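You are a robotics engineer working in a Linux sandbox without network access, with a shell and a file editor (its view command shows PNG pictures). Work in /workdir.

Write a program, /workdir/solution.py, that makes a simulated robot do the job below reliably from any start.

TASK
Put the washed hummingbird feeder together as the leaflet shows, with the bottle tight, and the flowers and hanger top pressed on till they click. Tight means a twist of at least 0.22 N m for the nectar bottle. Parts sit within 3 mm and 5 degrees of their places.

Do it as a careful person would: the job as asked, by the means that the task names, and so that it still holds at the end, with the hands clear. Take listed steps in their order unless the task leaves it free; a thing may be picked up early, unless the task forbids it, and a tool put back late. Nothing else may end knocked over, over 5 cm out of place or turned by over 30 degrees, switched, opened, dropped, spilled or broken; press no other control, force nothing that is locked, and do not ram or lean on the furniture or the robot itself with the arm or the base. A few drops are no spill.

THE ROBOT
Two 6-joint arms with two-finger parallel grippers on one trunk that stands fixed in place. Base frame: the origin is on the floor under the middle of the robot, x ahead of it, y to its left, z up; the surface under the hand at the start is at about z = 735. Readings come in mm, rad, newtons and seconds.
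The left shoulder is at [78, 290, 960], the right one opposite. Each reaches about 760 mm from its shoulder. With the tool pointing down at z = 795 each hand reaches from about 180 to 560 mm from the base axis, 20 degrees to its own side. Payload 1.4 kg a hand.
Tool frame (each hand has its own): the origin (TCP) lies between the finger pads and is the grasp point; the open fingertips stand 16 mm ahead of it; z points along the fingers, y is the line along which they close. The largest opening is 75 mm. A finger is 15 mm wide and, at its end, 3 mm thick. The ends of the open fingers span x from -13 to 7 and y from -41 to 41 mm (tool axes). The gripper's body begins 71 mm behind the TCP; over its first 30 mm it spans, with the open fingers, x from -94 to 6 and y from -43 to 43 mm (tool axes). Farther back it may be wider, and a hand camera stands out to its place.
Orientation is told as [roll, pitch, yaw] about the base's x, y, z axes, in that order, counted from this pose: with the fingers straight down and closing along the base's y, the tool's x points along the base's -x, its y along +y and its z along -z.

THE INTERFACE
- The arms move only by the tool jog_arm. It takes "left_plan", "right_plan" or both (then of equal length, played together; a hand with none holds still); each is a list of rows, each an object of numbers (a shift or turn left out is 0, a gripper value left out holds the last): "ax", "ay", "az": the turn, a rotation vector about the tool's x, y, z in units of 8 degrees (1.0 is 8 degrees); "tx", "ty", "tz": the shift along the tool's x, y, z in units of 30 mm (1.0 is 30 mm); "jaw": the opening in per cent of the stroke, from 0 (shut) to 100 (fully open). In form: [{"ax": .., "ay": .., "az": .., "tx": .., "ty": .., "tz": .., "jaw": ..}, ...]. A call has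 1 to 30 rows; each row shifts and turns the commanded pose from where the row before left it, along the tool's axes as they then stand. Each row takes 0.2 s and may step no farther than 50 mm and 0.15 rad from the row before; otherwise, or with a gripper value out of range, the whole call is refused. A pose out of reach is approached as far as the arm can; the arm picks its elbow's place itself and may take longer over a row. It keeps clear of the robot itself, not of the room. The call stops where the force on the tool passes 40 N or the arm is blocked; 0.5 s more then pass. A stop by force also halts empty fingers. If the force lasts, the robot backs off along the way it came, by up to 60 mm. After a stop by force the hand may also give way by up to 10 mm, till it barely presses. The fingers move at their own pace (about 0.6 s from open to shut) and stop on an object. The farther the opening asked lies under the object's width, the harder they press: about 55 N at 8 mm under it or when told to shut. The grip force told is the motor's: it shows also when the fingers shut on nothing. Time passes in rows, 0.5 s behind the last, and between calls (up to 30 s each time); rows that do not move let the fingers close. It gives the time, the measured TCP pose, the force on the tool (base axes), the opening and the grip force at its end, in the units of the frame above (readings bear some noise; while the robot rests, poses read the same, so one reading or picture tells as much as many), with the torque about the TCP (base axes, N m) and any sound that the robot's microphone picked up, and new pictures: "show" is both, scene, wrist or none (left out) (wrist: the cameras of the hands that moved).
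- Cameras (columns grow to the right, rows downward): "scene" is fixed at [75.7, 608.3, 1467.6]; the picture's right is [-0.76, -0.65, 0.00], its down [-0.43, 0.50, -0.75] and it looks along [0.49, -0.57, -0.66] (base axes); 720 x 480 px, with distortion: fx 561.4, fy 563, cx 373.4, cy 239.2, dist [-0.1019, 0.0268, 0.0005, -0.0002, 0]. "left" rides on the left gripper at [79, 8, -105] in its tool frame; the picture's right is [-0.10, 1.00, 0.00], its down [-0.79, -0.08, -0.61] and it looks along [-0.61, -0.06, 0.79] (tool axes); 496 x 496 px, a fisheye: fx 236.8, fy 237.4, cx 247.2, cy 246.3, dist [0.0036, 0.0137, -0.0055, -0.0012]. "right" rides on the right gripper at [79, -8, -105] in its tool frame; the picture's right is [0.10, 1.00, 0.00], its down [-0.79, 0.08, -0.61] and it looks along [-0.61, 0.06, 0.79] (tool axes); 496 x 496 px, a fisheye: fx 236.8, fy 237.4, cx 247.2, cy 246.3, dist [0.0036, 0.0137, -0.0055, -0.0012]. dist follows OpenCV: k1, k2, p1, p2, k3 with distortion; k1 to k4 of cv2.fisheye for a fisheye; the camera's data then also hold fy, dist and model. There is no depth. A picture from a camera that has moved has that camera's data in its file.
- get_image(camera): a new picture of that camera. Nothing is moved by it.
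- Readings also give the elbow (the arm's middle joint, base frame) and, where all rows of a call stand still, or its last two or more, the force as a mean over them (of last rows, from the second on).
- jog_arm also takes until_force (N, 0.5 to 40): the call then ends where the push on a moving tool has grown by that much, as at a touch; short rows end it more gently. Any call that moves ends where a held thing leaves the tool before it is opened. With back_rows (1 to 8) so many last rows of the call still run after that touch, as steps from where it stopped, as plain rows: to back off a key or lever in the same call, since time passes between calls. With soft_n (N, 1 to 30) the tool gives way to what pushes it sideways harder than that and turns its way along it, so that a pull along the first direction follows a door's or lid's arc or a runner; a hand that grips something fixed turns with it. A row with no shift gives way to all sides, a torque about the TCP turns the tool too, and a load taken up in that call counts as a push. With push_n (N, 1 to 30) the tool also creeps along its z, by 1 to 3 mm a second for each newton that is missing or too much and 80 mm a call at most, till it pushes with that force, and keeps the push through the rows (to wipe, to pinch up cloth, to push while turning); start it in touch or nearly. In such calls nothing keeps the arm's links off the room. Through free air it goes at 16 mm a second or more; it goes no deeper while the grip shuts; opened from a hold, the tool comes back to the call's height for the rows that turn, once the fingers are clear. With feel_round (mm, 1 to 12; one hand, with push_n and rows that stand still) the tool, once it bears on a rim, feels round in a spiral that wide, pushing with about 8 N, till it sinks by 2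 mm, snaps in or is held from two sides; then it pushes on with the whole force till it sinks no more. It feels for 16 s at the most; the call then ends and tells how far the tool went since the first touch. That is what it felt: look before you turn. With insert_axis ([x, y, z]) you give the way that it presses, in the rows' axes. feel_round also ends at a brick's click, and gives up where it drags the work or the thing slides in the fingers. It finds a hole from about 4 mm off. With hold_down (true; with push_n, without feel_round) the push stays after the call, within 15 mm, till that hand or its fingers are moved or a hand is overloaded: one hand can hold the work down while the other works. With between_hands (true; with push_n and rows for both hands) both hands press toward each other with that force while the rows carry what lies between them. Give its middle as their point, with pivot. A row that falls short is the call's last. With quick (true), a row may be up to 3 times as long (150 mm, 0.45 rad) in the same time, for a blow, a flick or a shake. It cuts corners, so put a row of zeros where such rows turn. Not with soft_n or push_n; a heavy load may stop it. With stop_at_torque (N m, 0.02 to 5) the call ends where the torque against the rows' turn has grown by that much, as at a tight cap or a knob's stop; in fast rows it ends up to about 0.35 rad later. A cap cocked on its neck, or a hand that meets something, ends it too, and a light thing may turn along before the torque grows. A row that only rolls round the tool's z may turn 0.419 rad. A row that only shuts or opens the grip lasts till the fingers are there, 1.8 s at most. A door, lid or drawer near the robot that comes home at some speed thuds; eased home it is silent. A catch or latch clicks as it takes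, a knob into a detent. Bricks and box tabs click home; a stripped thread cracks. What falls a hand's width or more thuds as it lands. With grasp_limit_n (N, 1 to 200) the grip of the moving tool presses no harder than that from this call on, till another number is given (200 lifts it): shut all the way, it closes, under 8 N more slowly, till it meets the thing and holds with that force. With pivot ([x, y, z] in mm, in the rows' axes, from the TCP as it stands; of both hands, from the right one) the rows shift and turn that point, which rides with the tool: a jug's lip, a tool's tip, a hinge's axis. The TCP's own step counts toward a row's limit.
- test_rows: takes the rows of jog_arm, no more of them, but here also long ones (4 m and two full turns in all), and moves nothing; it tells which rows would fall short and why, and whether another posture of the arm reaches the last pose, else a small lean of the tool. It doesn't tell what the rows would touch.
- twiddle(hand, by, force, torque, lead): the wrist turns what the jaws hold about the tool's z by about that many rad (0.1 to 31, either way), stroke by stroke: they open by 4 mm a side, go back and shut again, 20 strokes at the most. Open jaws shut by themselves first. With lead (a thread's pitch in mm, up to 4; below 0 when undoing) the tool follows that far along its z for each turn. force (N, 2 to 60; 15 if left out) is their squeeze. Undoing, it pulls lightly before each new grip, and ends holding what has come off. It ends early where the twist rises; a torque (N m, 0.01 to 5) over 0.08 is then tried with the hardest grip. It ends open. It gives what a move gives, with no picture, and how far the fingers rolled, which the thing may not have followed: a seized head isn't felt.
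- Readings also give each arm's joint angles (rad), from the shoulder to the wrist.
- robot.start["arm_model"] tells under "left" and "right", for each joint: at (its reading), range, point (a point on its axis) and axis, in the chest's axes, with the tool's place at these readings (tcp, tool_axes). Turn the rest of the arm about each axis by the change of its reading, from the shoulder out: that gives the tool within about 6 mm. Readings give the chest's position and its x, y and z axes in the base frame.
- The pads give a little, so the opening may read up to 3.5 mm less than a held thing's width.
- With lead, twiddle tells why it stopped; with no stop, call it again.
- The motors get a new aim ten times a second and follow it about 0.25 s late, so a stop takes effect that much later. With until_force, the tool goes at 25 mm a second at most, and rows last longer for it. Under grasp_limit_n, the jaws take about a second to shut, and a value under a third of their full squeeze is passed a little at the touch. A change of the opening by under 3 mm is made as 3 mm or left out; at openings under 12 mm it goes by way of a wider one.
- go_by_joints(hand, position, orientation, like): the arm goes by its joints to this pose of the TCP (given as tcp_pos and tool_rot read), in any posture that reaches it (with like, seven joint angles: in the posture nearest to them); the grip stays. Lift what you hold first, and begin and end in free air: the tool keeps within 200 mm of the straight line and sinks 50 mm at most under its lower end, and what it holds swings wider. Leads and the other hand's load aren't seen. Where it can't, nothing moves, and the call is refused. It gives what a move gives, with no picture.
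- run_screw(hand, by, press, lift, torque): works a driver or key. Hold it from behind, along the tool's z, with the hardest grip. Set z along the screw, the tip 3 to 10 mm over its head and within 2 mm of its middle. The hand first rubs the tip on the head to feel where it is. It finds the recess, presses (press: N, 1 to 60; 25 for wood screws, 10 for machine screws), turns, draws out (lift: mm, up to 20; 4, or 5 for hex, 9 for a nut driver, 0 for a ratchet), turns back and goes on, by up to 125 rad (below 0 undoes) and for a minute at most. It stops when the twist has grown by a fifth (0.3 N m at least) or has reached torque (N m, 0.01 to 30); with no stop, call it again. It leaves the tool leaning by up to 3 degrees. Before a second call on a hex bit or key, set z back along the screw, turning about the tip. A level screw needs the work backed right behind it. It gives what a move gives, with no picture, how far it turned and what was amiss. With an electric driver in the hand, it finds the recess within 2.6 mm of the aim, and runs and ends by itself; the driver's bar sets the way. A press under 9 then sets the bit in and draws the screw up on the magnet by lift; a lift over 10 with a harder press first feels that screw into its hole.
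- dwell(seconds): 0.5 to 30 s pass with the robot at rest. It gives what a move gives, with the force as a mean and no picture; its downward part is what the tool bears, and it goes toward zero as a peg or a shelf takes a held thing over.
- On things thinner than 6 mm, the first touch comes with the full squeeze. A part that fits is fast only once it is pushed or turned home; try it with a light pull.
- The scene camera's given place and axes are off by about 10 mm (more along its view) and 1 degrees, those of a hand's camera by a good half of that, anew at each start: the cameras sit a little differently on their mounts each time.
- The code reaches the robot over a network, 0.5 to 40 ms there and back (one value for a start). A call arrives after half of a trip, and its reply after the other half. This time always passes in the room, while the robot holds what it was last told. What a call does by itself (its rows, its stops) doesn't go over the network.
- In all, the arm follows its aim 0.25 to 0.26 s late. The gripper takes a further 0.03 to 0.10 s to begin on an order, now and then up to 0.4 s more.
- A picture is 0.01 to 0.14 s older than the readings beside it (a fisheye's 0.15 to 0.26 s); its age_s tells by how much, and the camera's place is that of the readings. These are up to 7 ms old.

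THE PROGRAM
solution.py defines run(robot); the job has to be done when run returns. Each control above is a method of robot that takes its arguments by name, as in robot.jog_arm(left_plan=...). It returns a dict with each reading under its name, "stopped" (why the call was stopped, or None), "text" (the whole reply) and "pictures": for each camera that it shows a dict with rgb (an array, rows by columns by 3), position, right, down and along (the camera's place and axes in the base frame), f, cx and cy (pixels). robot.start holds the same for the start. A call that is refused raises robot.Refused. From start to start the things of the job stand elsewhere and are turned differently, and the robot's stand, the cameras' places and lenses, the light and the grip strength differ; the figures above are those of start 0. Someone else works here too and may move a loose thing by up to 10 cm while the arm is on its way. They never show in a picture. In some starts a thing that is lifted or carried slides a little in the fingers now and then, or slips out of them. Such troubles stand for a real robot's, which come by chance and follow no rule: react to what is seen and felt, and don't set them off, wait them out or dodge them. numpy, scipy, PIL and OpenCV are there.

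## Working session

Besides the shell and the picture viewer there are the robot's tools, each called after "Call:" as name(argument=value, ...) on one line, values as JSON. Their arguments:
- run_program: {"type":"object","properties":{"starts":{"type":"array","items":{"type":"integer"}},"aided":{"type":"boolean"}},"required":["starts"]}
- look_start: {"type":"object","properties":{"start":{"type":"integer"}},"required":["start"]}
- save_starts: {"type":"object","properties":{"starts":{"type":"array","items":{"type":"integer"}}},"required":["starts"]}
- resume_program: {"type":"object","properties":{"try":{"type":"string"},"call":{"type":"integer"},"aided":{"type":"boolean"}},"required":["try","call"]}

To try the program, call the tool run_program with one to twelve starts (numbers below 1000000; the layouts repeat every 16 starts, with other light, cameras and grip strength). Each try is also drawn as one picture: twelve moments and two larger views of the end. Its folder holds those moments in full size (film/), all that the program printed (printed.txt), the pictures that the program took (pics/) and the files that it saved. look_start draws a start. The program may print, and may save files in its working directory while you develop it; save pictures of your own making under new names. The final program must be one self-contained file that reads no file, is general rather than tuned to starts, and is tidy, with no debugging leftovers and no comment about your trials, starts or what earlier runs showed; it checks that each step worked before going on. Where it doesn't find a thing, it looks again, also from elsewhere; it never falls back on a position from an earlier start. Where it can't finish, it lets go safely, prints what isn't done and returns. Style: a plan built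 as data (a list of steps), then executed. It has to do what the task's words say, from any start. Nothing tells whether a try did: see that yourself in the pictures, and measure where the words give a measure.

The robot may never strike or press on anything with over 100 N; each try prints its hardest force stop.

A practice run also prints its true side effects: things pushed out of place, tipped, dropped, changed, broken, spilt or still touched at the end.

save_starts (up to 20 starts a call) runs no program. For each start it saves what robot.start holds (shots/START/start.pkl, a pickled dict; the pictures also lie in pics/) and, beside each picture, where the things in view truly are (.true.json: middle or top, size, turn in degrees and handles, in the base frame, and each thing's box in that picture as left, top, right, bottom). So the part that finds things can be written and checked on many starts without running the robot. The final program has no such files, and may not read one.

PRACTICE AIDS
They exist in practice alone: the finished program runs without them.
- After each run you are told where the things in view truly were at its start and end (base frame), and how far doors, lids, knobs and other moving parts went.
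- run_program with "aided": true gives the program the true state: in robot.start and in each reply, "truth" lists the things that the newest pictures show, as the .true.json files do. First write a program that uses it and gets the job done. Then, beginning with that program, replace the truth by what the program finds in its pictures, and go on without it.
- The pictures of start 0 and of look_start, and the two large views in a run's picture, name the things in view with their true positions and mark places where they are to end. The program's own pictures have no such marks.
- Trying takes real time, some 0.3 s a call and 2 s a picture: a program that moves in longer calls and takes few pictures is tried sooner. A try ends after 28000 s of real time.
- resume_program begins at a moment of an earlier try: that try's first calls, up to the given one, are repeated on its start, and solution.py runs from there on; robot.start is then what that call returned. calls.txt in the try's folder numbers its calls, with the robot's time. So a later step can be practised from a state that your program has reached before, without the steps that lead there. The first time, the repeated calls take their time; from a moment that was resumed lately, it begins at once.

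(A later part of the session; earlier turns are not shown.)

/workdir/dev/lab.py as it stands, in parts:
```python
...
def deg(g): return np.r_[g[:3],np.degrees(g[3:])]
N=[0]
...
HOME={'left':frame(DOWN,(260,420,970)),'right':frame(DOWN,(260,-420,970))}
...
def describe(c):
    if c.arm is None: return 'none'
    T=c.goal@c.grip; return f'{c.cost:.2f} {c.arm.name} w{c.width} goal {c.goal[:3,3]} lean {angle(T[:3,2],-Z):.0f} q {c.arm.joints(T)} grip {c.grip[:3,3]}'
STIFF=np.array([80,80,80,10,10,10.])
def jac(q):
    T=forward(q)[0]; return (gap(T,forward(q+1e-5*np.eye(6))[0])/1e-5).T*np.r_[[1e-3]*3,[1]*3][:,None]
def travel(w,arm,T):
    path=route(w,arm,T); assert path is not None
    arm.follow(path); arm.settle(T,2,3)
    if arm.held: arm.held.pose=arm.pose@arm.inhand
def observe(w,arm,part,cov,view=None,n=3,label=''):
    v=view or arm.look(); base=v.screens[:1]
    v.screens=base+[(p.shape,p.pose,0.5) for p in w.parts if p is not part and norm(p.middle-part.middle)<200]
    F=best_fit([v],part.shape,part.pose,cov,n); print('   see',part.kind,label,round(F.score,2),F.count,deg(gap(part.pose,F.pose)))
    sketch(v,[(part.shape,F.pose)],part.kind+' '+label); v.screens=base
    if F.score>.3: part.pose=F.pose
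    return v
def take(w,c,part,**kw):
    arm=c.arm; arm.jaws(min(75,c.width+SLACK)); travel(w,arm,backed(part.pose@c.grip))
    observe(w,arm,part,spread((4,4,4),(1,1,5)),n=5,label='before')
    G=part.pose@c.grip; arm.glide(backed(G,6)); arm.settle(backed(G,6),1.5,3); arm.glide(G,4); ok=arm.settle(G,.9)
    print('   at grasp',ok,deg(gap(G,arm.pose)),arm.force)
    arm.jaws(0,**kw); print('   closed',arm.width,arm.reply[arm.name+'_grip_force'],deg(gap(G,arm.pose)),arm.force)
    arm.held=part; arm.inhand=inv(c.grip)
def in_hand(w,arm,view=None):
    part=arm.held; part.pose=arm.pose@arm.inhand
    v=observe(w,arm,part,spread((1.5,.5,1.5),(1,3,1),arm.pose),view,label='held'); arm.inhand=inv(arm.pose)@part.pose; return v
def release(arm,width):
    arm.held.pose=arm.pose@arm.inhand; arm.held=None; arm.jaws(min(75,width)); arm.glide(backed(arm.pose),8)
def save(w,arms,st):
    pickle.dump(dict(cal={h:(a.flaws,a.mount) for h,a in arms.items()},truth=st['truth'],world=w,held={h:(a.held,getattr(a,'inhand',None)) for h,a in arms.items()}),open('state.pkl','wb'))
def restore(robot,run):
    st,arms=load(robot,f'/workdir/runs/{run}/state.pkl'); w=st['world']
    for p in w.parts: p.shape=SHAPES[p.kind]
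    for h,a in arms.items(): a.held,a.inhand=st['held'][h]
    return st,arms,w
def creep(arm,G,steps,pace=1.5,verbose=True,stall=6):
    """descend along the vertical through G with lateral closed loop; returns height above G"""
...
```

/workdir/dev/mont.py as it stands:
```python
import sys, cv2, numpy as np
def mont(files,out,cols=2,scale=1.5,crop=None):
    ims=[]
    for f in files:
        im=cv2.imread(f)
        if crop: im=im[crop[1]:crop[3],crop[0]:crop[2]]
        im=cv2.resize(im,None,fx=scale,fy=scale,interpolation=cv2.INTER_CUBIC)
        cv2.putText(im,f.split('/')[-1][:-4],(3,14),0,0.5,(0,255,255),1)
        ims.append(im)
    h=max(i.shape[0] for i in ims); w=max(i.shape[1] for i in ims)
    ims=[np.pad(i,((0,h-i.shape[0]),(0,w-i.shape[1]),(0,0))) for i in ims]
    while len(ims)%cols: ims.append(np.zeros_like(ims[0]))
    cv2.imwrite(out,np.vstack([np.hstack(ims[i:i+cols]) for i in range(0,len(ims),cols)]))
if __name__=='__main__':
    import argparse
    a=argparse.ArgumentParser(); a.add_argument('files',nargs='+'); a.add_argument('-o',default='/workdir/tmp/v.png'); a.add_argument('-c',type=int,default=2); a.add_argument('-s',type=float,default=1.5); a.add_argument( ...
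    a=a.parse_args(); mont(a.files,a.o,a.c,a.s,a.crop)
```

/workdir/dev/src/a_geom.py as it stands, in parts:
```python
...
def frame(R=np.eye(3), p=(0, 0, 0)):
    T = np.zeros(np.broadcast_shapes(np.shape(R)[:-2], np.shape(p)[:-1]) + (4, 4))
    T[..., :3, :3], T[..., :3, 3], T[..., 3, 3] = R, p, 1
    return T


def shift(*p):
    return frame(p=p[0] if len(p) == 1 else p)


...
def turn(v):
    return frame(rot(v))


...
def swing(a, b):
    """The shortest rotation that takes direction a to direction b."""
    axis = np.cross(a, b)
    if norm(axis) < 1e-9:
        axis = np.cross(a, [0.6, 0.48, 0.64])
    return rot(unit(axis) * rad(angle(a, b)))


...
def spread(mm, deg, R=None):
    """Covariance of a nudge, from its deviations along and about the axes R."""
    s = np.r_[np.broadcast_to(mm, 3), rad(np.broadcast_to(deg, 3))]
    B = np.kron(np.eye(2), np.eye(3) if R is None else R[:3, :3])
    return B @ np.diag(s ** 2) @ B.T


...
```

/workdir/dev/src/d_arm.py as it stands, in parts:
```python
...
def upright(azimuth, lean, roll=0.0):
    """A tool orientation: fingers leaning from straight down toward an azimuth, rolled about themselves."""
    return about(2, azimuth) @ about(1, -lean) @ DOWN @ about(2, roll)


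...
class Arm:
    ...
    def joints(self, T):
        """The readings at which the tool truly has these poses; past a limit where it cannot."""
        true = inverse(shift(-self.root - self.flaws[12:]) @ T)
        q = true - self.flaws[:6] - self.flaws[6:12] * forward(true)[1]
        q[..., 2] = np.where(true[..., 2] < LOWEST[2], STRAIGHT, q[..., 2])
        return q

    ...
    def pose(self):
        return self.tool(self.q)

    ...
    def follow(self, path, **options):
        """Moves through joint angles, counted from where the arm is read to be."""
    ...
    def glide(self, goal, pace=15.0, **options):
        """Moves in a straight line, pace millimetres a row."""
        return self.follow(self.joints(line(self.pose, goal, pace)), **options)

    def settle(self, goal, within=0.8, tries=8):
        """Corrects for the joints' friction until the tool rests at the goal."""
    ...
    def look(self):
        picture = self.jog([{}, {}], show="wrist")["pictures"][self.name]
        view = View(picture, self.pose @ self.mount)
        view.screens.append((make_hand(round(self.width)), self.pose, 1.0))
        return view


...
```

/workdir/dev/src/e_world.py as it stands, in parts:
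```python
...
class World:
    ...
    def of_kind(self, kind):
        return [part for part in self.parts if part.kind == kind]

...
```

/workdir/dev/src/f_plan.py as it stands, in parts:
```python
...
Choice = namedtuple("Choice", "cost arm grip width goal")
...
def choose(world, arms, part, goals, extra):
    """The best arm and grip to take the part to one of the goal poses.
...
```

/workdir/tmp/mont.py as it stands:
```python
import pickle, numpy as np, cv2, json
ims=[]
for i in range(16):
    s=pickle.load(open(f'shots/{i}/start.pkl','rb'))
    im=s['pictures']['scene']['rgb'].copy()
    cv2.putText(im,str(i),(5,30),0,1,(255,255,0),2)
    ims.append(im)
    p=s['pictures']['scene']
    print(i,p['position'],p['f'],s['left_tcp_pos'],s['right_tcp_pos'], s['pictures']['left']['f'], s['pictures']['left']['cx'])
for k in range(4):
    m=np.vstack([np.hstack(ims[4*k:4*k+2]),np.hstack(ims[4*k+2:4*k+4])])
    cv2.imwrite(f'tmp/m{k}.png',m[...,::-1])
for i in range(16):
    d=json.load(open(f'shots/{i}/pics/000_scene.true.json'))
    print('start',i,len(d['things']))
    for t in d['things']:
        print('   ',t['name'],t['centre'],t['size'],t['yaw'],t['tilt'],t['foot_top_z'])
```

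Call:
resume_program(try="014_start0", call=106)

```text
start 0: the program ran to its end; ended at 203 s after 58 calls; force stops 0; side effects: feeder cover is still touched; picture: runs/015_start0/film.png
truly, at the start (base frame, mm): nectar dish middle [613.0, -9.0, 773.0], turned 98.0 degrees; feeder cover middle [640.0, 235.0, 758.0], turned -90.0 degrees; perch middle [518.0, 305.0, 754.0], turned 180.0 degrees; perch middle [366.0, 256.0, 742.0], turned -111.0 degrees; perch middle [577.0, 127.0, 754.0], turned -78.0 degrees; perch middle [431.0, 265.0, 754.0], turned -18.0 degrees; perch middle [498.0, 375.0, 747.0], turned -30.0 degrees; perch middle [353.0, -66.0, 742.0], turned 100.0 degrees; feeding flower middle [515.0, -201.0, 755.0], turned -163.0 degrees; feeding flower middle [477.0, -289.0, 755.0], turned 21.0 degrees; feeding flower middle [498.0, -393.0, 743.0], turned 173.0 degrees; feeding flower middle [601.0, -395.0, 743.0], turned 34.0 degrees; feeding flower middle [391.0, -262.0, 743.0], turned -143.0 degrees; feeding flower middle [517.0, -337.0, 755.0], turned -179.0 degrees; nectar bottle middle [655.0, -200.0, 814.0], turned -90.0 degrees; hanger top middle [602.0, -273.0, 769.0], turned -9.0 degrees
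truly, at the end (base frame, mm): nectar dish middle [490.0, 13.0, 773.0], turned 85.0 degrees; feeder cover middle [491.0, 13.0, 777.0], turned -96.0 degrees; perch middle [415.0, 66.0, 758.0], turned 144.0 degrees; perch middle [366.0, 256.0, 742.0], turned -111.0 degrees; perch middle [577.0, 127.0, 754.0], turned -78.0 degrees; perch middle [431.0, 265.0, 754.0], turned -18.0 degrees; perch middle [498.0, 375.0, 747.0], turned -30.0 degrees; perch middle [353.0, -66.0, 742.0], turned 100.0 degrees; feeding flower middle [515.0, -201.0, 755.0], turned -163.0 degrees; feeding flower middle [477.0, -289.0, 755.0], turned 21.0 degrees; feeding flower middle [498.0, -393.0, 743.0], turned 173.0 degrees; feeding flower middle [601.0, -395.0, 743.0], turned 34.0 degrees; feeding flower middle [391.0, -262.0, 743.0], turned -143.0 degrees; feeding flower middle [517.0, -337.0, 755.0], turned -179.0 degrees; nectar bottle middle [655.0, -200.0, 814.0], turned -90.0 degrees; hanger top middle [602.0, -273.0, 769.0], turned -9.0 degrees
r before 0.7 336 [-2.94  2.41 -1.73  0.15  0.52  0.36]
   at grasp True [ 0.42 -0.53 -0.36 -0.09 -0.44  0.03] [0.7 0.1 1.1]
   closed 36.8 55.0 [ 0.7   0.19 -0.37 -0.15 -0.42  0.28] [-0.5 -1.   0.4]
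   see cover held 0.72 293 [-0.9   0.48  0.27  0.28  0.44 -0.19]
   see cover held 0.77 292 [-0.38 -0.55  0.4   0.14  0.06 -0.02]
   see dish  0.63 387 [0.05 1.14 0.79 0.16 0.11 0.01]
   see cover held 0.77 292 [-0.29 -1.1   0.53 -0.01 -0.1   0.  ]
   see dish  0.61 371 [ 1.    1.04  0.17 -0.04 -0.02  0.2 ]
      0 [ 0.17 -1.06 49.95 -0.03 -0.07  0.06] [-0.2 -1.4  0.7] 2.0
      1 [ 0.46 -0.44 48.96 -0.1  -0.11  0.15] [ 0.3 -0.5  0.2] 3.0
      2 [ 0.47 -0.53 47.78 -0.13 -0.11 -0.17] [-1.4  0.8 -0.4] 3.9
      3 [-0.34 -0.95 46.31 -0.16 -0.22 -0.4 ] [-1.1  1.3 -0.4] 4.4
      4 [ 0.44 -0.11 45.63 -0.2  -0.33 -0.28] [ 1.4 -2.  -0.4] 5.7
      5 [-0.15  0.46 41.66 -0.09  0.06  0.  ] [ 0.1  0.2 -1.3] 3.7
      6 [-0.14  0.46 41.35 -0.07  0.11  0.  ] [-0.3  0.9  0.1] 5.4
      7 [ 0.66 -0.82 39.58 -0.09 -0.12 -0.08] [ 0.2 -0.1 -1.1] 5.7
      8 [ 0.83 -1.1  38.84 -0.22 -0.37 -0.11] [-0.2 -1.2 -0.3] 6.9
      9 [ 0.32  0.6  35.92 -0.17 -0.21 -0.05] [ 0.7  0.4 -1. ] 6.0
      10 [-0.56  0.55 32.45 -0.05  0.17  0.11] [-1.4  1.4 -0.5] 4.5
      11 [-0.24 -0.26 30.61  0.08  0.25  0.06] [ 0.5 -0.7 -0.2] 4.7
      12 [ 0.23 -0.33 29.68 -0.03 -0.07  0.06] [-0.1 -0.9  0. ] 5.8
      13 [-0.16 -0.86 27.55  0.05  0.02 -0.03] [ 1.   0.1 -0.3] 5.6
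      14 [ 0.02  0.07 25.89 -0.03 -0.07  0.06] [-0.6 -0.4 -0.9] 6.0
      15 [ 0.12  0.37 23.17  0.05  0.02  0.09] [-0.4  1.2 -0.2] 5.2
      16 [-0.37  0.25 20.75  0.09  0.12 -0.03] [ 0.  -0.5 -0.2] 4.8
      17 [ 0.71 -1.5  19.04 -0.16 -0.32  0.03] [ 1.7 -1.6  0.4] 5.1
      18 [ 0.79 -0.08 16.75 -0.16 -0.33  0.15] [-0.1 -0.5 -0.4] 4.8
      19 [-0.29  0.68 15.39 -0.04  0.05  0.03] [-0.6  0.4 -1. ] 5.5
      20 [ 0.2   0.3  14.41 -0.08 -0.05  0.15] [-0.6  0.2 -0.3] 6.5
      21 [ 0.49  0.01 13.03 -0.11 -0.16  0.15] [ 0.9  0.5 -0.8] 7.1
      22 [-0.07  0.18 10.07  0.1   0.11 -0.31] [-0.5  0.3 -0.1] 6.2
      23 [-0.77 -1.47  9.68  0.15 -0.01 -0.25] [ 1.7 -1.4  0.8] 7.8
      24 [ 0.72  0.2   9.08  0.16 -0.02 -0.14] [ 0.  -0.6  0.7] 9.2
      25 [ 1.11  0.24  9.02 -0.11 -0.05 -0.11] [-0.2 -0.1  1.8] 11.1
      26 [ 1.11 -0.08  8.81 -0.02 -0.08 -0.05] [0.  0.7 2.4] 12.9
   see cover held 0.76 244 [0.11 0.02 0.04 0.07 0.25 0.01]
   see dish  0.56 206 [ 0.34  0.13 -0.75  0.19  0.22  0.  ]
rel [  0.98  -0.17  18.61   1.22  -0.07 179.95]
```

```bash
cd /workdir && cat >> dev/lab.py <<'EOF'
def sag(arm,F,point=None):
    """joint offsets that make the arm press with force F (on the work) at the TCP"""
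    J=jac(arm.q); r=np.zeros(3) if point is None else (point-arm.pose[:3,3])/1000
    return J.T@np.r_[F,np.cross(r,F)]/STIFF
EOF
cat > solution.py <<'EOF'
import sys; sys.path.insert(0,'/workdir/dev')
from lab import *
def run(robot):
    st,arms,w=restore(robot,'015_start0'); a=arms['left']; dish=w.of_kind('dish')[0]; cover=a.held
    a.glide(shift(0,0,6)@a.pose); print(a.force)
    release(a,52); cover.pose=dish.pose@st['truth']; travel(w,a,HOME['left'])
    a=arms['right']; f=w.of_kind('flower')[0]
    seats=[cover.pose@turn(Z*rad(k))@shift(47.1,0,10) for k in range(0,360,60)]
    seat=min(seats,key=lambda s:s[1,3])
    goals=np.array([seat@turn(Z*rad(k)) for k in range(0,360,30)])
    c=choose(w,[a],f,goals,lambda n,T:0.05*np.degrees(np.arccos(-T[:,2,2]))); print(describe(c)); seat=inv(cover.pose)@c.goal
    take(w,c,f); a.glide(shift(0,0,30)@a.pose,8); in_hand(w,a)
    def goal(): return cover.pose@seat@inv(a.inhand)
    travel(w,a,shift(0,0,30)@goal()); v=in_hand(w,a); observe(w,a,cover,spread(3,(.5,.5,2)),v)
    a.settle(shift(0,0,13)@goal()); v=in_hand(w,a); observe(w,a,cover,spread(3,(.5,.5,2)),v)
    a.settle(shift(0,0,12)@goal())
    creep(a,shift(0,0,-10)@goal(),40,pace=1.5,stall=8)
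    v=in_hand(w,a); observe(w,a,cover,spread(2,(.5,.5,1)),v); print('rel',deg(gap(cover.pose@seat,f.pose)))
    st['truth']=seat; save(w,arms,st)
    for k in range(14):
        a.follow([a.q+sag(a,-2*Z,f.pose[:3,3])]); print(k,deg(gap(goal(),a.pose)),a.force,a.reply['text'][-100:] if 'sound' in a.reply['text'] or 'click' in a.reply['text'] else '')
    v=in_hand(w,a); observe(w,a,cover,spread(2,(.5,.5,1)),v); print('rel',deg(gap(cover.pose@seat,f.pose)))
EOF
tail -1 runs/015_start0/calls.txt
```

```text
164 203.3 s jog_arm
```

Call:
resume_program(try="015_start0", call=164)

```text
start 0: the program ran to its end; ended at 260 s after 58 calls; force stops 0; side effects: feeder flower0 is still touched; picture: runs/016_start0/film.png
truly, at the start (base frame, mm): nectar dish middle [613.0, -9.0, 773.0], turned 98.0 degrees; feeder cover middle [640.0, 235.0, 758.0], turned -90.0 degrees; perch middle [518.0, 305.0, 754.0], turned 180.0 degrees; perch middle [366.0, 256.0, 742.0], turned -111.0 degrees; perch middle [577.0, 127.0, 754.0], turned -78.0 degrees; perch middle [431.0, 265.0, 754.0], turned -18.0 degrees; perch middle [498.0, 375.0, 747.0], turned -30.0 degrees; perch middle [353.0, -66.0, 742.0], turned 100.0 degrees; feeding flower middle [515.0, -201.0, 755.0], turned -163.0 degrees; feeding flower middle [477.0, -289.0, 755.0], turned 21.0 degrees; feeding flower middle [498.0, -393.0, 743.0], turned 173.0 degrees; feeding flower middle [601.0, -395.0, 743.0], turned 34.0 degrees; feeding flower middle [391.0, -262.0, 743.0], turned -143.0 degrees; feeding flower middle [517.0, -337.0, 755.0], turned -179.0 degrees; nectar bottle middle [655.0, -200.0, 814.0], turned -90.0 degrees; hanger top middle [602.0, -273.0, 769.0], turned -9.0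 degrees
truly, at the end (base frame, mm): nectar dish middle [489.0, 11.0, 773.0], turned 84.0 degrees; feeder cover middle [489.0, 11.0, 777.0], turned -96.0 degrees; perch middle [415.0, 66.0, 758.0], turned 144.0 degrees; perch middle [366.0, 256.0, 742.0], turned -111.0 degrees; perch middle [577.0, 127.0, 754.0], turned -78.0 degrees; perch middle [498.0, 375.0, 747.0], turned -30.0 degrees; perch middle [353.0, -66.0, 742.0], turned 100.0 degrees; feeding flower middle [484.0, -36.0, 784.0], turned 162.0 degrees; feeding flower middle [477.0, -289.0, 755.0], turned 21.0 degrees; feeding flower middle [498.0, -393.0, 743.0], turned 173.0 degrees; feeding flower middle [601.0, -395.0, 743.0], turned 34.0 degrees; feeding flower middle [391.0, -262.0, 743.0], turned -143.0 degrees; feeding flower middle [517.0, -337.0, 755.0], turned -179.0 degrees; nectar bottle middle [655.0, -200.0, 814.0], turned -90.0 degrees; hanger top middle [602.0, -273.0, 769.0], turned -9.0 degrees; grey drying board middle [570.0, -10.0, 741.0], turned -90.0 degrees
[ 0.3 -1.2  0.9]
0.64 right w28.3 goal [486.76 -35.73 777.02] lean 0 q [ 0.48  1.06  0.95  1.12 -0.01  1.59] grip [ 2.17 -1.25 23.  ]
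   see flower before 0.62 117 [ -0.63  -0.19  -3.27   0.29  -0.39 -15.25]
   at grasp True [ 0.04 -0.3   0.6   0.05 -0.    0.03] [0.5 0.1 0.7]
   closed 26.9 54.5 [-0.67 -0.4  -0.99  0.02  0.2   0.02] [-0.7 -0.5 -0.2]
   see flower held 0.71 105 [ 0.68 -0.13  1.95 -0.26  0.39 -0.33]
   see flower held 0.66 106 [-0.67  0.77  0.99  0.47  0.55  0.22]
   see cover  0.69 284 [-0.97  0.97 -0.96  0.08 -0.5  -0.08]
   see flower held 0.69 107 [-0.09 -0.28  0.88  0.14  0.57  0.05]
   see cover  0.72 266 [-1.05  0.75  0.11  0.08  0.03  0.17]
      0 [ 0.25 -0.35 21.61 -0.01 -0.2   0.11] [0.3 0.9 0. ] 1.6
      1 [ 0.34 -0.16 21.5   0.14 -0.25  0.05] [-0.6  0.4 -0.1] 3.0
      2 [ 0.87  0.85 22.78  0.09 -0.28  0.05] [-2.9 -1.4 -0.3] 5.8
      3 [ 1.25  0.54 22.38  0.11 -0.46  0.11] [ 0.7 -1.  -0.2] 6.9
      4 [ 0.56  0.05 21.8   0.2  -0.1   0.1 ] [-0.5 -0.3 -1.1] 7.8
      5 [-0.04  0.64 20.4   0.02  0.    0.04] [-0.9 -0.8  1.2] 7.9
      6 [ 0.24  0.24 20.3   0.14 -0.   -0.02] [-0.7  0.3 -0.6] 9.3
   see flower held 0.71 107 [-0.25  0.18  0.14 -0.14  0.17 -0.01]
   see cover  0.74 266 [ 0.03  0.06 -0.48 -0.03 -0.04 -0.06]
rel [ 0.02  0.39 10.9   0.03  0.22  0.03]
0 [-0.57 -0.64  7.54 -0.07  0.17  0.03] [3.  1.2 1.6] 
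1 [-2.9  -1.55  1.11 -0.78  0.96  0.14] [-2.4 -1.2  0.2] 
2 [-2.33 -1.87  0.3  -0.78  0.71  0.03] [1.7 0.7 6.5] 
3 [-3.62 -1.77  0.03 -0.88  0.91 -0.09] [-1.1  0.5  7.1] 
4 [-2.44 -3.06 -0.28 -0.83  0.81 -0.2 ] [0.3 0.5 7.6] 
5 [-3.83 -3.16 -0.95 -1.06  1.14 -0.21] [-1.8 -0.4  9. ] 
6 [-2.95 -3.26 -1.27 -0.98  0.99 -0.09] [ 1.4  1.2 11.1] 
7 [-3.16 -4.66 -1.84 -1.08  1.06 -0.26] [-1.1  0.2 11.7] 
8 [-3.37 -4.07 -2.45 -1.    1.04 -0.21] [ 1.   1.1 15.3] 
  [53] t=256.6 right n=1 {} p=[479.5 -37.  791.3] F=[-0.8, -0.7, 15.8] M=[0.07, -0.01, 0.01] w=26.7 g=54.3 stop=None {'heard': 'snap'}
9 [-4.18 -4.08 -3.83 -1.11  1.11 -0.32] [-0.8 -0.7 15.8] 
10 [-3.59 -4.67 -4.03 -1.1   1.11 -0.32] [ 0.3  2.3 18.6] 
11 [-4.5  -4.29 -4.42 -1.08  0.93 -0.38] [ 0.2  0.1 20.1] 
12 [-5.23 -5.78 -6.08 -1.2   1.19 -0.38] [ 0.7  0.9 21.4] 
13 [-6.05 -5.9  -6.67 -1.11  0.98 -0.61] [ 1.8  2.2 24.6] 
   see flower held 0.7 98 [-0.19  0.05 -0.04  0.29  0.05  0.38]
   see cover  0.7 214 [-6.17 -6.51 -7.49 -0.88  0.88 -0.84]
rel [0.11 0.05 0.   0.06 0.15 0.62]
```

```bash
cd /workdir
cat > solution.py <<'EOF'
import sys; sys.path.insert(0,'/workdir/dev')
from lab import *
def run(robot):
    st,arms,w=restore(robot,'016_start0'); a=arms['right']; dish=w.of_kind('dish')[0]; cover=w.of_kind('cover')[0]; f=a.held
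    for k in range(3):
        a.follow([a.q+sag(a,8*Z)]); print(a.force,a.pose[:3,3])
    release(a,42); f.pose=cover.pose@st['truth']
    b=w.of_kind('bottle')[0]
    goals=np.array([shift(460,-190,747)@turn(Z*rad(k)) for k in range(0,360,30)])
    c=choose(w,[a],b,goals,lambda n,T:0); print(describe(c))
    take(w,c,b); a.glide(shift(0,0,30)@a.pose,8); in_hand(w,a)
    travel(w,a,shift(0,0,30)@c.goal@inv(a.inhand)); in_hand(w,a)
    G=c.goal@inv(a.inhand); a.settle(shift(0,0,8)@G); a.glide(shift(0,0,-5)@G,2); print('down',deg(gap(G,a.pose)),a.force); release(a,75)
    observe(w,a,b,spread(3,(1,1,3)),label='after')
    st['truth']=None; save(w,arms,st)
    for k in range(0,360,20):
        T=frame(upright(0,0,rad(k)),b.pose[:3,3]+[0,0,110]); print(k,a.joints(T),a.joints(frame(T[:3,:3],dish.pose[:3,3]+[0,0,165])))
EOF
tail -1 runs/016_start0/calls.txt
```

```text
222 260.3 s jog_arm
```

Call:
resume_program(try="016_start0", call=222)

```text
start 0: the program ran to its end; ended at 297 s after 32 calls; force stops 0; side effects: none; picture: runs/017_start0/film.png
truly, at the start (base frame, mm): nectar dish middle [613.0, -9.0, 773.0], turned 98.0 degrees; feeder cover middle [640.0, 235.0, 758.0], turned -90.0 degrees; perch middle [518.0, 305.0, 754.0], turned 180.0 degrees; perch middle [366.0, 256.0, 742.0], turned -111.0 degrees; perch middle [577.0, 127.0, 754.0], turned -78.0 degrees; perch middle [431.0, 265.0, 754.0], turned -18.0 degrees; perch middle [498.0, 375.0, 747.0], turned -30.0 degrees; perch middle [353.0, -66.0, 742.0], turned 100.0 degrees; feeding flower middle [515.0, -201.0, 755.0], turned -163.0 degrees; feeding flower middle [477.0, -289.0, 755.0], turned 21.0 degrees; feeding flower middle [498.0, -393.0, 743.0], turned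 173.0 degrees; feeding flower middle [601.0, -395.0, 743.0], turned 34.0 degrees; feeding flower middle [391.0, -262.0, 743.0], turned -143.0 degrees; feeding flower middle [517.0, -337.0, 755.0], turned -179.0 degrees; nectar bottle middle [655.0, -200.0, 814.0], turned -90.0 degrees; hanger top middle [602.0, -273.0, 769.0], turned -9.0 degrees
truly, at the end (base frame, mm): nectar dish middle [487.0, 10.0, 773.0], turned 83.0 degrees; feeder cover middle [486.0, 10.0, 777.0], turned -97.0 degrees; perch middle [414.0, 67.0, 758.0], turned 142.0 degrees; perch middle [366.0, 256.0, 742.0], turned -111.0 degrees; perch middle [577.0, 127.0, 754.0], turned -78.0 degrees; perch middle [431.0, 265.0, 754.0], turned -18.0 degrees; perch middle [498.0, 375.0, 747.0], turned -30.0 degrees; perch middle [353.0, -66.0, 742.0], turned 100.0 degrees; feeding flower middle [480.0, -37.0, 784.0], turned 161.0 degrees; feeding flower middle [477.0, -289.0, 755.0], turned 21.0 degrees; feeding flower middle [498.0, -393.0, 743.0], turned 173.0 degrees; feeding flower middle [601.0, -395.0, 743.0], turned 34.0 degrees; feeding flower middle [391.0, -262.0, 743.0], turned -143.0 degrees; feeding flower middle [517.0, -337.0, 755.0], turned -179.0 degrees; nectar bottle middle [469.0, -187.0, 814.0], turned -90.0 degrees; hanger top middle [602.0, -273.0, 769.0], turned -9.0 degrees
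[-1.4 -0.7 17.1] [478.62 -35.39 791.3 ]
[-0.2 -1.2  8.7] [479.13 -34.98 793.08]
[-1.1 -0.8  0.1] [479.61 -34.25 797.36]
0.14 right w54 goal [ 460. -190.  747.] lean 65 q [ 0.28  0.35  2.62 -0.98  0.01 -0.01] grip [ 0.77 -2.86 93.66]
   see bottle before 0.48 253 [-1.33 -3.16 -0.52 -0.55  0.89  1.31]
   at grasp True [ 0.53  0.49  0.4  -0.05 -0.12 -0.25] [-0.1 -0.4  0.3]
   closed 54.7 55.0 [ 0.63  0.5   0.4  -0.02 -0.11 -0.08] [-0.1 -0.4  0.1]
   see bottle held 0.51 253 [-1.91  1.26  0.61  0.08  0.37 -0.67]
   see bottle held 0.49 253 [-0.42 -0.09  0.13 -0.19  0.44 -0.5 ]
down [ 2.99  0.14  4.05  0.44 -1.48  0.01] [ 0.4 -0.4  2. ]
   see bottle after 0.5 256 [ 1.19 -0.32 -0.99 -1.98  2.74 -0.17]
0 [ 0.24  0.81  1.16  1.14 -0.01  0.23] [ 0.59  1.23  0.24  1.66 -0.01  0.57]
20 [ 0.21  0.78  1.21  1.12 -0.01  0.54] [ 0.57  1.23  0.24  1.66 -0.01  0.9 ]
40 [ 0.19  0.74  1.29  1.09 -0.01  0.87] [ 0.55  1.22  0.24  1.67 -0.01  1.23]
60 [ 0.17  0.69  1.38  1.05 -0.01  1.2 ] [ 0.55  1.21  0.24  1.68 -0.01  1.58]
80 [ 0.16  0.63  1.48  1.01 -0.01  1.54] [ 0.55  1.2   0.24  1.69 -0.01  1.93]
100 [ 0.17  0.57  1.57  0.98 -0.01  1.9 ] [ 0.57  1.09  0.44  1.59 -0.01  2.3 ]
120 [ 0.19  0.53  1.65  0.95 -0.01  2.26] [ 0.6   0.98  0.65  1.49 -0.01  2.67]
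140 [ 0.22  0.49  1.7   0.93 -0.01  2.65] [ 0.63  0.94  0.72  1.46 -0.01  3.05]
160 [ 0.26  0.48  1.72  0.92 -0.01  3.03] [ 0.66  0.96  0.69  1.47 -0.   -2.85]
180 [ 0.3   0.48  1.71  0.92 -0.   -2.86] [ 0.68  1.03  0.56  1.54 -0.   -2.48]
200 [ 0.34  0.51  1.68  0.94 -0.   -2.48] [ 0.7   1.19  0.24  1.69 -0.   -2.11]
220 [ 0.36  0.55  1.61  0.96 -0.   -2.1 ] [ 0.71  1.2   0.24  1.68 -0.   -1.75]
240 [ 0.37  0.6   1.52  0.99 -0.   -1.74] [ 0.71  1.21  0.24  1.68 -0.   -1.4 ]
260 [ 0.37  0.66  1.43  1.03 -0.   -1.39] [ 0.7   1.22  0.24  1.67 -0.   -1.06]
280 [ 0.36  0.72  1.33  1.07 -0.   -1.06] [ 0.69  1.23  0.24  1.66 -0.   -0.73]
300 [ 0.34  0.77  1.25  1.11 -0.   -0.73] [ 0.66  1.23  0.24  1.66 -0.   -0.4 ]
320 [ 0.31  0.8   1.18  1.14 -0.   -0.41] [ 0.64  1.24  0.24  1.65 -0.   -0.08]
340 [ 0.28  0.82  1.15  1.15 -0.   -0.09] [ 0.61  1.23  0.24  1.65 -0.01  0.24]
```

```bash
cd /workdir && cat > solution.py <<'EOF'
import sys; sys.path.insert(0,'/workdir/dev')
from lab import *
def run(robot):
    st,arms,w=restore(robot,'017_start0'); a=arms['right']; dish=w.of_kind('dish')[0]; cover=w.of_kind('cover')[0]
    b=w.of_kind('bottle')[0]; b.pose=shift(b.pose[0,3],b.pose[1,3],747)
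    def grip(az,lean,h=106): return frame(upright(rad(az),rad(lean)),(0,0,h))
    lean=30
    for az in range(-40,120,20): print(az,a.joints(shift(dish.pose[:3,3]+[0,0,45])@grip(az,lean)))
    c=Choice(0,a,grip(20,lean),54,None)
    take(w,c,b); a.glide(shift(0,0,30)@a.pose,8); in_hand(w,a)
    seat=frame(rot(Z*rad(40)),(0,0,22))
    def goal(): return shift(cover.pose[:3,3])@seat@inv(a.inhand)
    travel(w,a,shift(0,0,35)@goal()); v=in_hand(w,a); observe(w,a,cover,spread(3,(.5,.5,2)),v)
    a.settle(shift(0,0,18)@goal()); v=in_hand(w,a); observe(w,a,cover,spread(3,(.5,.5,2)),v)
    creep(a,shift(0,0,-10)@goal(),40,pace=2,stall=16)
    v=in_hand(w,a); observe(w,a,cover,spread(2,(.5,.5,1)),v); print('rel',deg(gap(cover.pose,b.pose)))
    save(w,arms,st)
    for k in range(6):
        P=a.pose; c0=(P@a.inhand)[:3,3]
        a.glide(shift(c0)@turn(-Z*rad(10))@shift(-c0)@P); print(k,(a.pose@a.inhand)[:3,3],a.force,a.reply['right_moment'])
    v=in_hand(w,a); observe(w,a,cover,spread(2,(.5,.5,1)),v); print('rel',deg(gap(cover.pose,b.pose)))
EOF
tail -1 runs/017_start0/calls.txt
```

```text
254 296.6 s jog_arm
```

Call:
resume_program(try="017_start0", call=254)

```text
start 0: the program ran to its end; ended at 330 s after 35 calls; force stops 0; side effects: feeder bottle is still touched; picture: runs/018_start0/film.png
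truly, at the start (base frame, mm): nectar dish middle [613.0, -9.0, 773.0], turned 98.0 degrees; feeder cover middle [640.0, 235.0, 758.0], turned -90.0 degrees; perch middle [518.0, 305.0, 754.0], turned 180.0 degrees; perch middle [366.0, 256.0, 742.0], turned -111.0 degrees; perch middle [577.0, 127.0, 754.0], turned -78.0 degrees; perch middle [431.0, 265.0, 754.0], turned -18.0 degrees; perch middle [498.0, 375.0, 747.0], turned -30.0 degrees; perch middle [353.0, -66.0, 742.0], turned 100.0 degrees; feeding flower middle [515.0, -201.0, 755.0], turned -163.0 degrees; feeding flower middle [477.0, -289.0, 755.0], turned 21.0 degrees; feeding flower middle [498.0, -393.0, 743.0], turned 173.0 degrees; feeding flower middle [601.0, -395.0, 743.0], turned 34.0 degrees; feeding flower middle [391.0, -262.0, 743.0], turned -143.0 degrees; feeding flower middle [517.0, -337.0, 755.0], turned -179.0 degrees; nectar bottle middle [655.0, -200.0, 814.0], turned -90.0 degrees; hanger top middle [602.0, -273.0, 769.0], turned -9.0 degrees
truly, at the end (base frame, mm): nectar dish middle [487.0, 10.0, 773.0], turned 83.0 degrees; feeder cover middle [486.0, 10.0, 777.0], turned -97.0 degrees; perch middle [414.0, 67.0, 758.0], turned 142.0 degrees; perch middle [366.0, 256.0, 742.0], turned -111.0 degrees; perch middle [577.0, 127.0, 754.0], turned -78.0 degrees; perch middle [431.0, 265.0, 754.0], turned -18.0 degrees; perch middle [498.0, 375.0, 747.0], turned -30.0 degrees; perch middle [353.0, -66.0, 742.0], turned 100.0 degrees; feeding flower middle [480.0, -37.0, 784.0], turned 161.0 degrees; feeding flower middle [477.0, -289.0, 755.0], turned 21.0 degrees; feeding flower middle [498.0, -393.0, 743.0], turned 173.0 degrees; feeding flower middle [601.0, -395.0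, 743.0], turned 34.0 degrees; feeding flower middle [391.0, -262.0, 743.0], turned -143.0 degrees; feeding flower middle [517.0, -337.0, 755.0], turned -179.0 degrees; nectar bottle middle [490.0, 10.0, 867.0], turned -113.0 degrees; hanger top middle [602.0, -273.0, 769.0], turned -9.0 degrees
-40 [0.72 1.22 0.24 1.57 0.51 1.37]
-20 [0.71 0.93 0.81 1.1  0.45 0.97]
0 [0.69 0.8  1.06 0.84 0.32 0.6 ]
20 [0.66 0.74 1.17 0.7  0.15 0.25]
40 [ 0.63  0.73  1.2   0.67 -0.04 -0.08]
60 [ 0.6   0.76  1.14  0.74 -0.23 -0.42]
80 [ 0.57  0.84  0.98  0.93 -0.38 -0.77]
100 [ 0.55  1.01  0.65  1.25 -0.49 -1.16]
   see bottle before 0.52 281 [ 1.73  1.33  0.98 -0.09 -0.09  3.26]
   at grasp True [-0.76 -0.02  0.22 -0.05  0.07  0.04] [ 0.3 -0.4  1.1]
   closed 54.0 55.4 [-0.67  0.47  0.11 -0.09 -0.07  0.27] [-0.1 -0.2  2. ]
   see bottle held 0.48 274 [ 0.75  0.99 -0.38  0.99 -1.4   0.11]
   see bottle held 0.4 268 [-0.79 -0.54  0.04 -2.38  1.04 -0.16]
   see cover  0.69 248 [-1.9  -2.82  0.74 -1.02  0.36 -2.18]
   see bottle held 0.36 275 [-0.24 -0.43  1.36  1.61 -0.65  0.17]
   see cover  0.71 261 [ 0.63 -0.1   0.38 -0.06  0.03 -0.03]
      0 [-1.11 -1.1  32.54  1.41 -0.54  0.26] [-1.3 -0.9 -0.2] 5.3
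      1 [ 0.91 -0.1  30.44  0.43 -0.3  -0.04] [-1.7 -1.1 -0.9] 5.1
      2 [ 1.11  0.1  30.83  0.48 -0.32 -0.04] [-0.2 -0.1 -1.2] 7.5
      3 [-0.31 -0.81 28.49  0.2   0.11 -0.01] [1.  0.5 0.8] 7.2
      4 [-0.21 -0.61 27.89 -0.12 -0.   -0.03] [ 0.9 -0.4  0.1] 8.6
      5 [-0.03  0.06 25.49 -0.22  0.05 -0.03] [ 0.3  0.4 -0.8] 8.2
      6 [ 0.75  0.45 24.06 -0.12 -0.   -0.03] [ 0.1 -0.8  0.5] 8.8
      7 [ 0.92 -0.36 24.15  0.08 -0.22 -0.21] [1.9 1.4 2.3] 10.9
      8 [ 0.22  0.92 23.44  0.13 -0.36 -0.04] [1.7 1.4 4. ] 12.2
      9 [ 0.5  -0.48 23.54  0.35 -0.46  0.25] [0.8 0.1 1.9] 14.3
      10 [ 0.69 -1.07 22.86  0.29 -0.33  0.07] [-3.2 -2.6  2.2] 15.6
      11 [-0.09  0.82 23.14  0.24 -0.41  0.25] [-1.2  0.2  3. ] 17.9
   see bottle held 0.35 268 [ 0.2  -0.   -1.17 -1.54  0.62 -0.14]
   see cover  0.71 259 [-2.21  1.95 -0.73 -0.2   0.06  0.35]
rel [  3.07  -0.7   34.69   0.57   2.72 136.97]
0 [487.56  10.5  800.45] [-2.1 -2.6  4.3] [-0.11, 0.13, -0.02]
1 [489.32   9.31 801.24] [1.6 0.2 4.6] [-0.12, 0.15, 0.03]
2 [488.45  10.82 801.17] [0.5 0.1 4. ] [-0.14, 0.22, 0.05]
3 [488.5   10.12 800.36] [-1.5 -0.8  1.8] [-0.02, 0.04, 0.01]
4 [488.8    9.99 800.56] [-2.1 -2.1  3.3] [-0.06, 0.1, 0.04]
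5 [488.83  10.58 800.69] [-0.1  0.   1.1] [-0.05, 0.05, 0.01]
   see bottle held 0.4 267 [ 0.08  0.13 -0.96  0.06  0.76  0.14]
   see cover  0.7 266 [ 0.16 -1.84 -0.25  0.78  0.19 -0.02]
rel [ 3.36  0.53 33.84  1.85  1.65 76.98]
```

```bash
cd /workdir && python dev/mont.py runs/018_start0/v00[0-9].png -c 4 -s 0.7; ls runs/018_start0/pics | tail -3
```

```text
326_right.png
333_right.json
333_right.png
```

View /workdir/tmp/v.png

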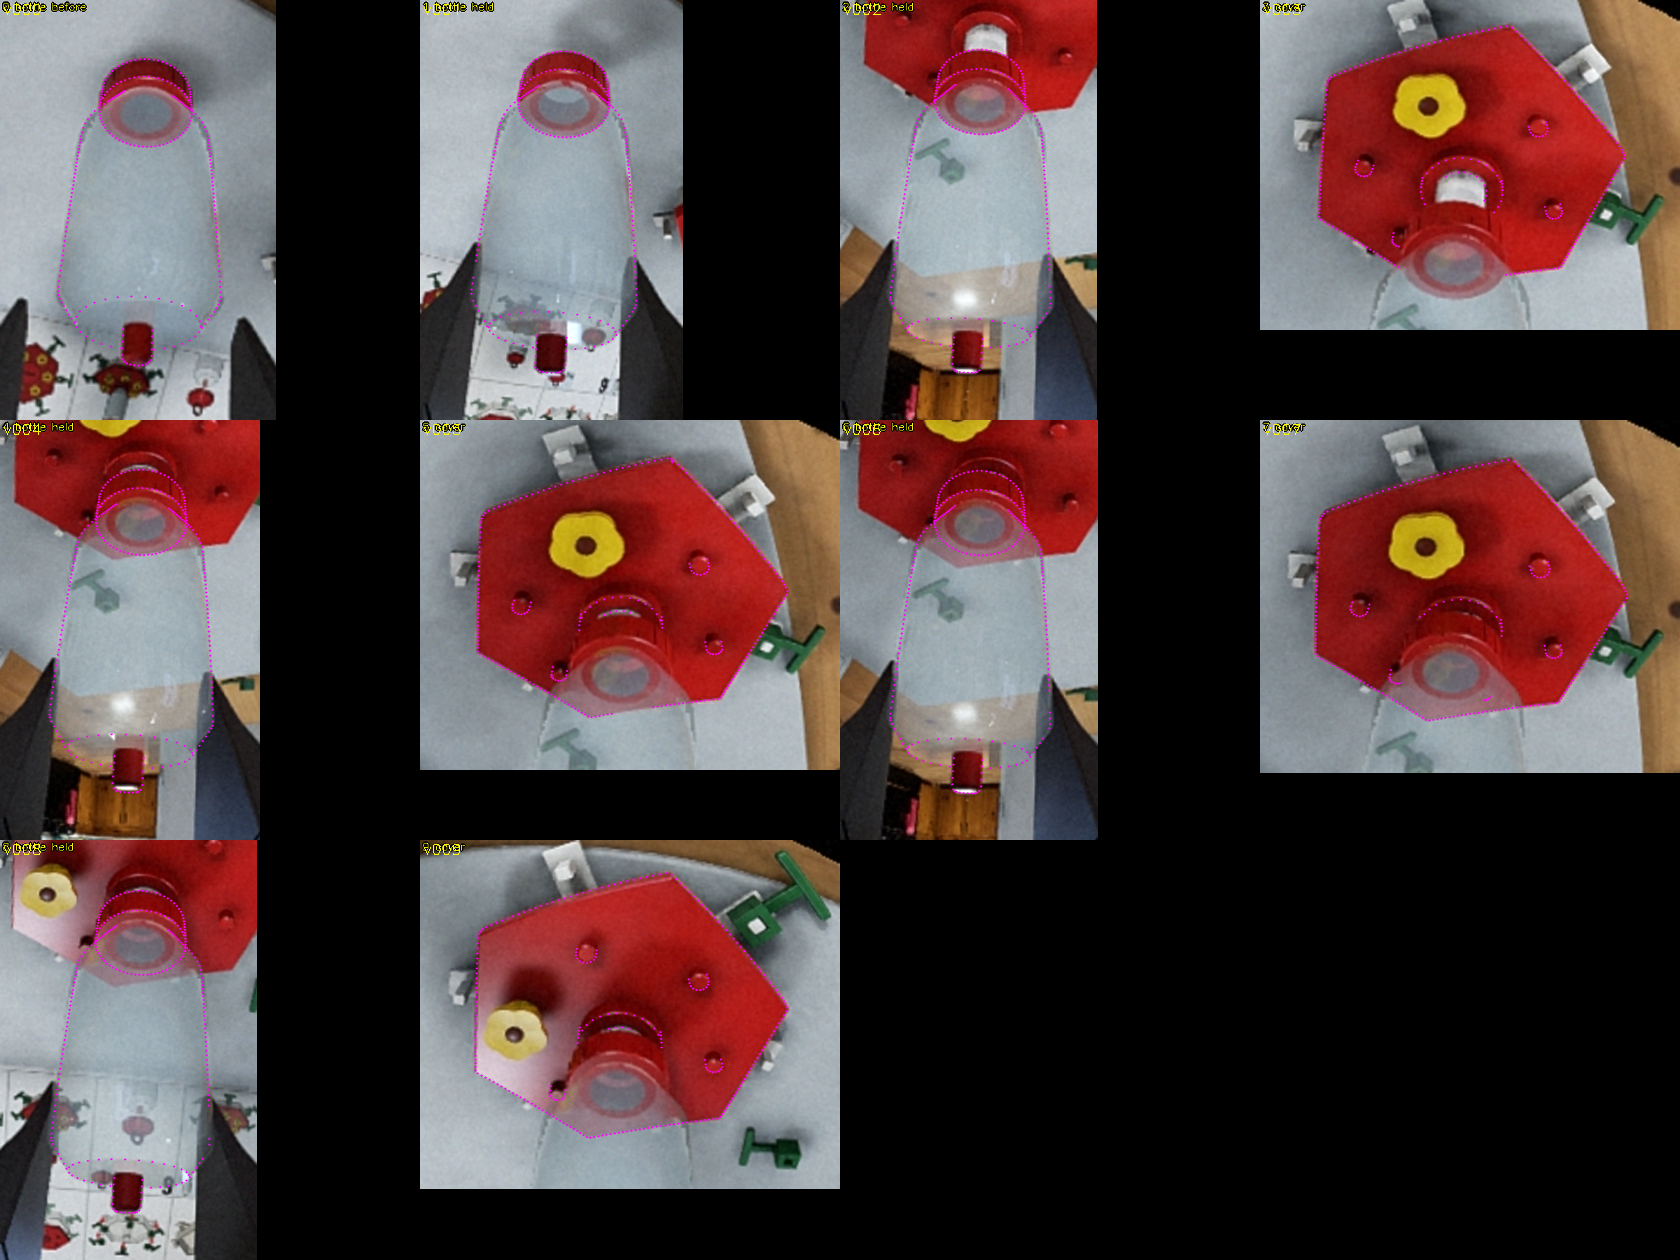

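```bash
cd /workdir && cat > solution.py <<'EOF'
import sys; sys.path.insert(0,'/workdir/dev')
from lab import *
def run(robot):
    st,arms,w=restore(robot,'018_start0'); a=arms['right']; dish=w.of_kind('dish')[0]; cover=w.of_kind('cover')[0]
    b=a.held
    v=in_hand(w,a); observe(w,a,cover,spread(2,(.5,.5,1)),v); print('rel',deg(gap(cover.pose,b.pose)))
    a.glide(shift(0,0,14)@a.pose)
    seat=frame(rot(Z*rad(0)),(0,0,22))
    up=frame(swing(b.pose[:3,2],Z)@b.pose[:3,:3]); seat=shift(0,0,22)@turn(Z*rad(60))@up
    def goal(): return shift(cover.pose[:3,3])@seat@inv(a.inhand)
    a.glide(shift(0,0,20)@goal(),8)
    for k in range(2):
        a.settle(shift(0,0,17)@goal()); v=a.look(); observe(w,a,cover,spread(3,(.5,.5,2)),v); print('rel',deg(gap(cover.pose,a.pose@a.inhand)))
    creep(a,shift(0,0,-10)@goal(),40,pace=2,stall=16)
    v=in_hand(w,a); observe(w,a,cover,spread(2,(.5,.5,1)),v); print('rel',deg(gap(cover.pose,b.pose)))
    save(w,arms,st)
    for k in range(8):
        P=a.pose; c0=(P@a.inhand)[:3,3]
        a.glide(shift(c0-[0,0,.5])@turn(-Z*rad(10))@shift(-c0)@P); print(k,(a.pose@a.inhand)[:3,3],a.force,a.reply['right_moment'])
    v=in_hand(w,a); observe(w,a,cover,spread(2,(.5,.5,1)),v); print('rel',deg(gap(cover.pose,b.pose)))
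EOF
tail -1 runs/018_start0/calls.txt
```

```text
289 330.2 s jog_arm
```

Call:
resume_program(try="018_start0", call=289)

```text
start 0: the program ran to its end; ended at 366 s after 39 calls; force stops 0; side effects: feeder bottle is still touched; picture: runs/019_start0/film.png
truly, at the start (base frame, mm): nectar dish middle [613.0, -9.0, 773.0], turned 98.0 degrees; feeder cover middle [640.0, 235.0, 758.0], turned -90.0 degrees; perch middle [518.0, 305.0, 754.0], turned 180.0 degrees; perch middle [366.0, 256.0, 742.0], turned -111.0 degrees; perch middle [577.0, 127.0, 754.0], turned -78.0 degrees; perch middle [431.0, 265.0, 754.0], turned -18.0 degrees; perch middle [498.0, 375.0, 747.0], turned -30.0 degrees; perch middle [353.0, -66.0, 742.0], turned 100.0 degrees; feeding flower middle [515.0, -201.0, 755.0], turned -163.0 degrees; feeding flower middle [477.0, -289.0, 755.0], turned 21.0 degrees; feeding flower middle [498.0, -393.0, 743.0], turned 173.0 degrees; feeding flower middle [601.0, -395.0, 743.0], turned 34.0 degrees; feeding flower middle [391.0, -262.0, 743.0], turned -143.0 degrees; feeding flower middle [517.0, -337.0, 755.0], turned -179.0 degrees; nectar bottle middle [655.0, -200.0, 814.0], turned -90.0 degrees; hanger top middle [602.0, -273.0, 769.0], turned -9.0 degrees
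truly, at the end (base frame, mm): nectar dish middle [492.0, 12.0, 775.0], turned 131.0 degrees; feeder cover middle [492.0, 11.0, 779.0], turned -49.0 degrees; perch middle [402.0, -6.0, 758.0], turned -169.0 degrees; perch middle [366.0, 256.0, 742.0], turned -111.0 degrees; perch middle [577.0, 127.0, 754.0], turned -78.0 degrees; perch middle [431.0, 265.0, 754.0], turned -18.0 degrees; perch middle [498.0, 375.0, 747.0], turned -30.0 degrees; perch middle [353.0, -66.0, 742.0], turned 100.0 degrees; feeding flower middle [523.0, -24.0, 787.0], turned -151.0 degrees; feeding flower middle [477.0, -289.0, 755.0], turned 21.0 degrees; feeding flower middle [498.0, -393.0, 743.0], turned 173.0 degrees; feeding flower middle [601.0, -395.0, 743.0], turned 34.0 degrees; feeding flower middle [391.0, -262.0, 743.0], turned -143.0 degrees; feeding flower middle [517.0, -337.0, 755.0], turned -179.0 degrees; nectar bottle middle [490.0, 12.0, 865.0], turned -133.0 degrees; hanger top middle [602.0, -273.0, 769.0], turned -9.0 degrees
   see bottle held 0.4 267 [ 0.25  0.08 -0.85  0.04  0.62  0.14]
   see cover  0.7 266 [-0.03 -2.18 -0.44  0.75  0.19  0.02]
rel [ 3.3   0.52 33.86  1.84  1.66 77.05]
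   see cover  0.71 263 [ 1.63  1.2   8.42  1.   -0.91 -9.43]
rel [ -1.03  -0.88  30.65  -0.6   -1.02 146.31]
   see cover  0.69 267 [ 1.84  1.86  8.47  0.45 -0.51  0.04]
rel [ -1.26  -1.    30.94  -1.79  -1.63 146.39]
      0 [-0.01 -0.84 18.49  0.03 -0.26  0.1 ] [ 0.7  0.6 -2.2] 1.6
      1 [-0.2  -0.25 18.38  0.05 -0.22  0.25] [-0.4 -0.9 -1.9] 3.5
      2 [-0.92  0.33 14.91 -0.19  0.18  0.29] [ 0.5 -0.9 -2.1] 2.0
      3 [ 1.82 -0.39 12.56  0.01 -0.04 -0.06] [ 2.2  1.2 -2.3] 1.6
      4 [-1.74 -0.35  6.35 -0.3   0.46  0.12] [ 3.   0.7 -1.9] -2.6
      5 [-1.05 -0.65  5.74 -0.3   0.46  0.12] [-0.3 -0.9 -2. ] -1.2
      6 [ 2.03  0.54  6.23  0.2  -0.3  -0.1 ] [ 0.7  0.9 -2. ] 1.3
      7 [ 1.02  0.63  6.24  0.25 -0.44 -0.05] [0.5 0.8 0.5] 3.3
      8 [ 1.01  0.43  5.84  0.25 -0.44 -0.05] [-0.1 -0.7  0.6] 4.9
      9 [ 0.21  1.21  5.64  0.31 -0.58  0.01] [-1.8 -1.2  0.2] 6.7
      10 [ 0.5   0.72  5.54  0.3  -0.58 -0.11] [-1.8 -0.8  0.3] 8.6
      11 [ 1.29 -0.57  5.44  0.4  -0.41 -0.16] [-1.8 -1.1 -0.8] 10.5
      12 [ 1.11  0.72  5.53  0.25 -0.44 -0.05] [-0.3  0.7  0.7] 12.6
      13 [ 1.01  1.02  5.23  0.3  -0.35  0.01] [-0.8  0.5  0.3] 14.3
      14 [ 1.21  0.92  5.33  0.25 -0.44 -0.05] [ 0.9 -0.4  2. ] 16.4
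   see bottle held 0.38 239 [ 0.17  0.2  -1.52 -1.43  0.56  0.17]
   see cover  0.71 238 [  2.86   1.97 -13.41  -0.43   0.07   0.04]
rel [ -0.67  -0.39  29.24  -1.63   0.92 146.54]
0 [491.03  14.9  798.29] [1.2 0.3 3.5] [-0.26, 0.19, 0.0]
1 [491.3   14.44 798.42] [ 2.  -0.1  2.5] [-0.18, 0.28, 0.04]
2 [491.37  14.07 798.07] [1.1 0.3 3.1] [-0.16, 0.28, 0.1]
3 [490.99  14.76 797.76] [-0.1 -1.   1.9] [-0.07, 0.12, 0.03]
4 [491.56  13.64 797.17] [-1.  -1.4  0.4] [-0.07, 0.19, 0.06]
5 [491.84  13.36 797.32] [-1.6 -2.6  1. ] [-0.06, 0.24, 0.08]
6 [491.39  12.66 797.09] [-1.  -3.1  0.5] [-0.07, 0.18, 0.04]
7 [491.77  12.79 797.44] [1.7 1.8 3.7] [0.03, 0.39, 0.02]
   see bottle held 0.41 270 [-0.71  0.3   0.89 -0.08 -0.98  0.27]
   see cover  0.66 250 [-0.23 -2.8  -0.91 -0.86  0.41 -2.45]
rel [-0.4   1.01 30.07 -0.42  0.7  69.78]
```

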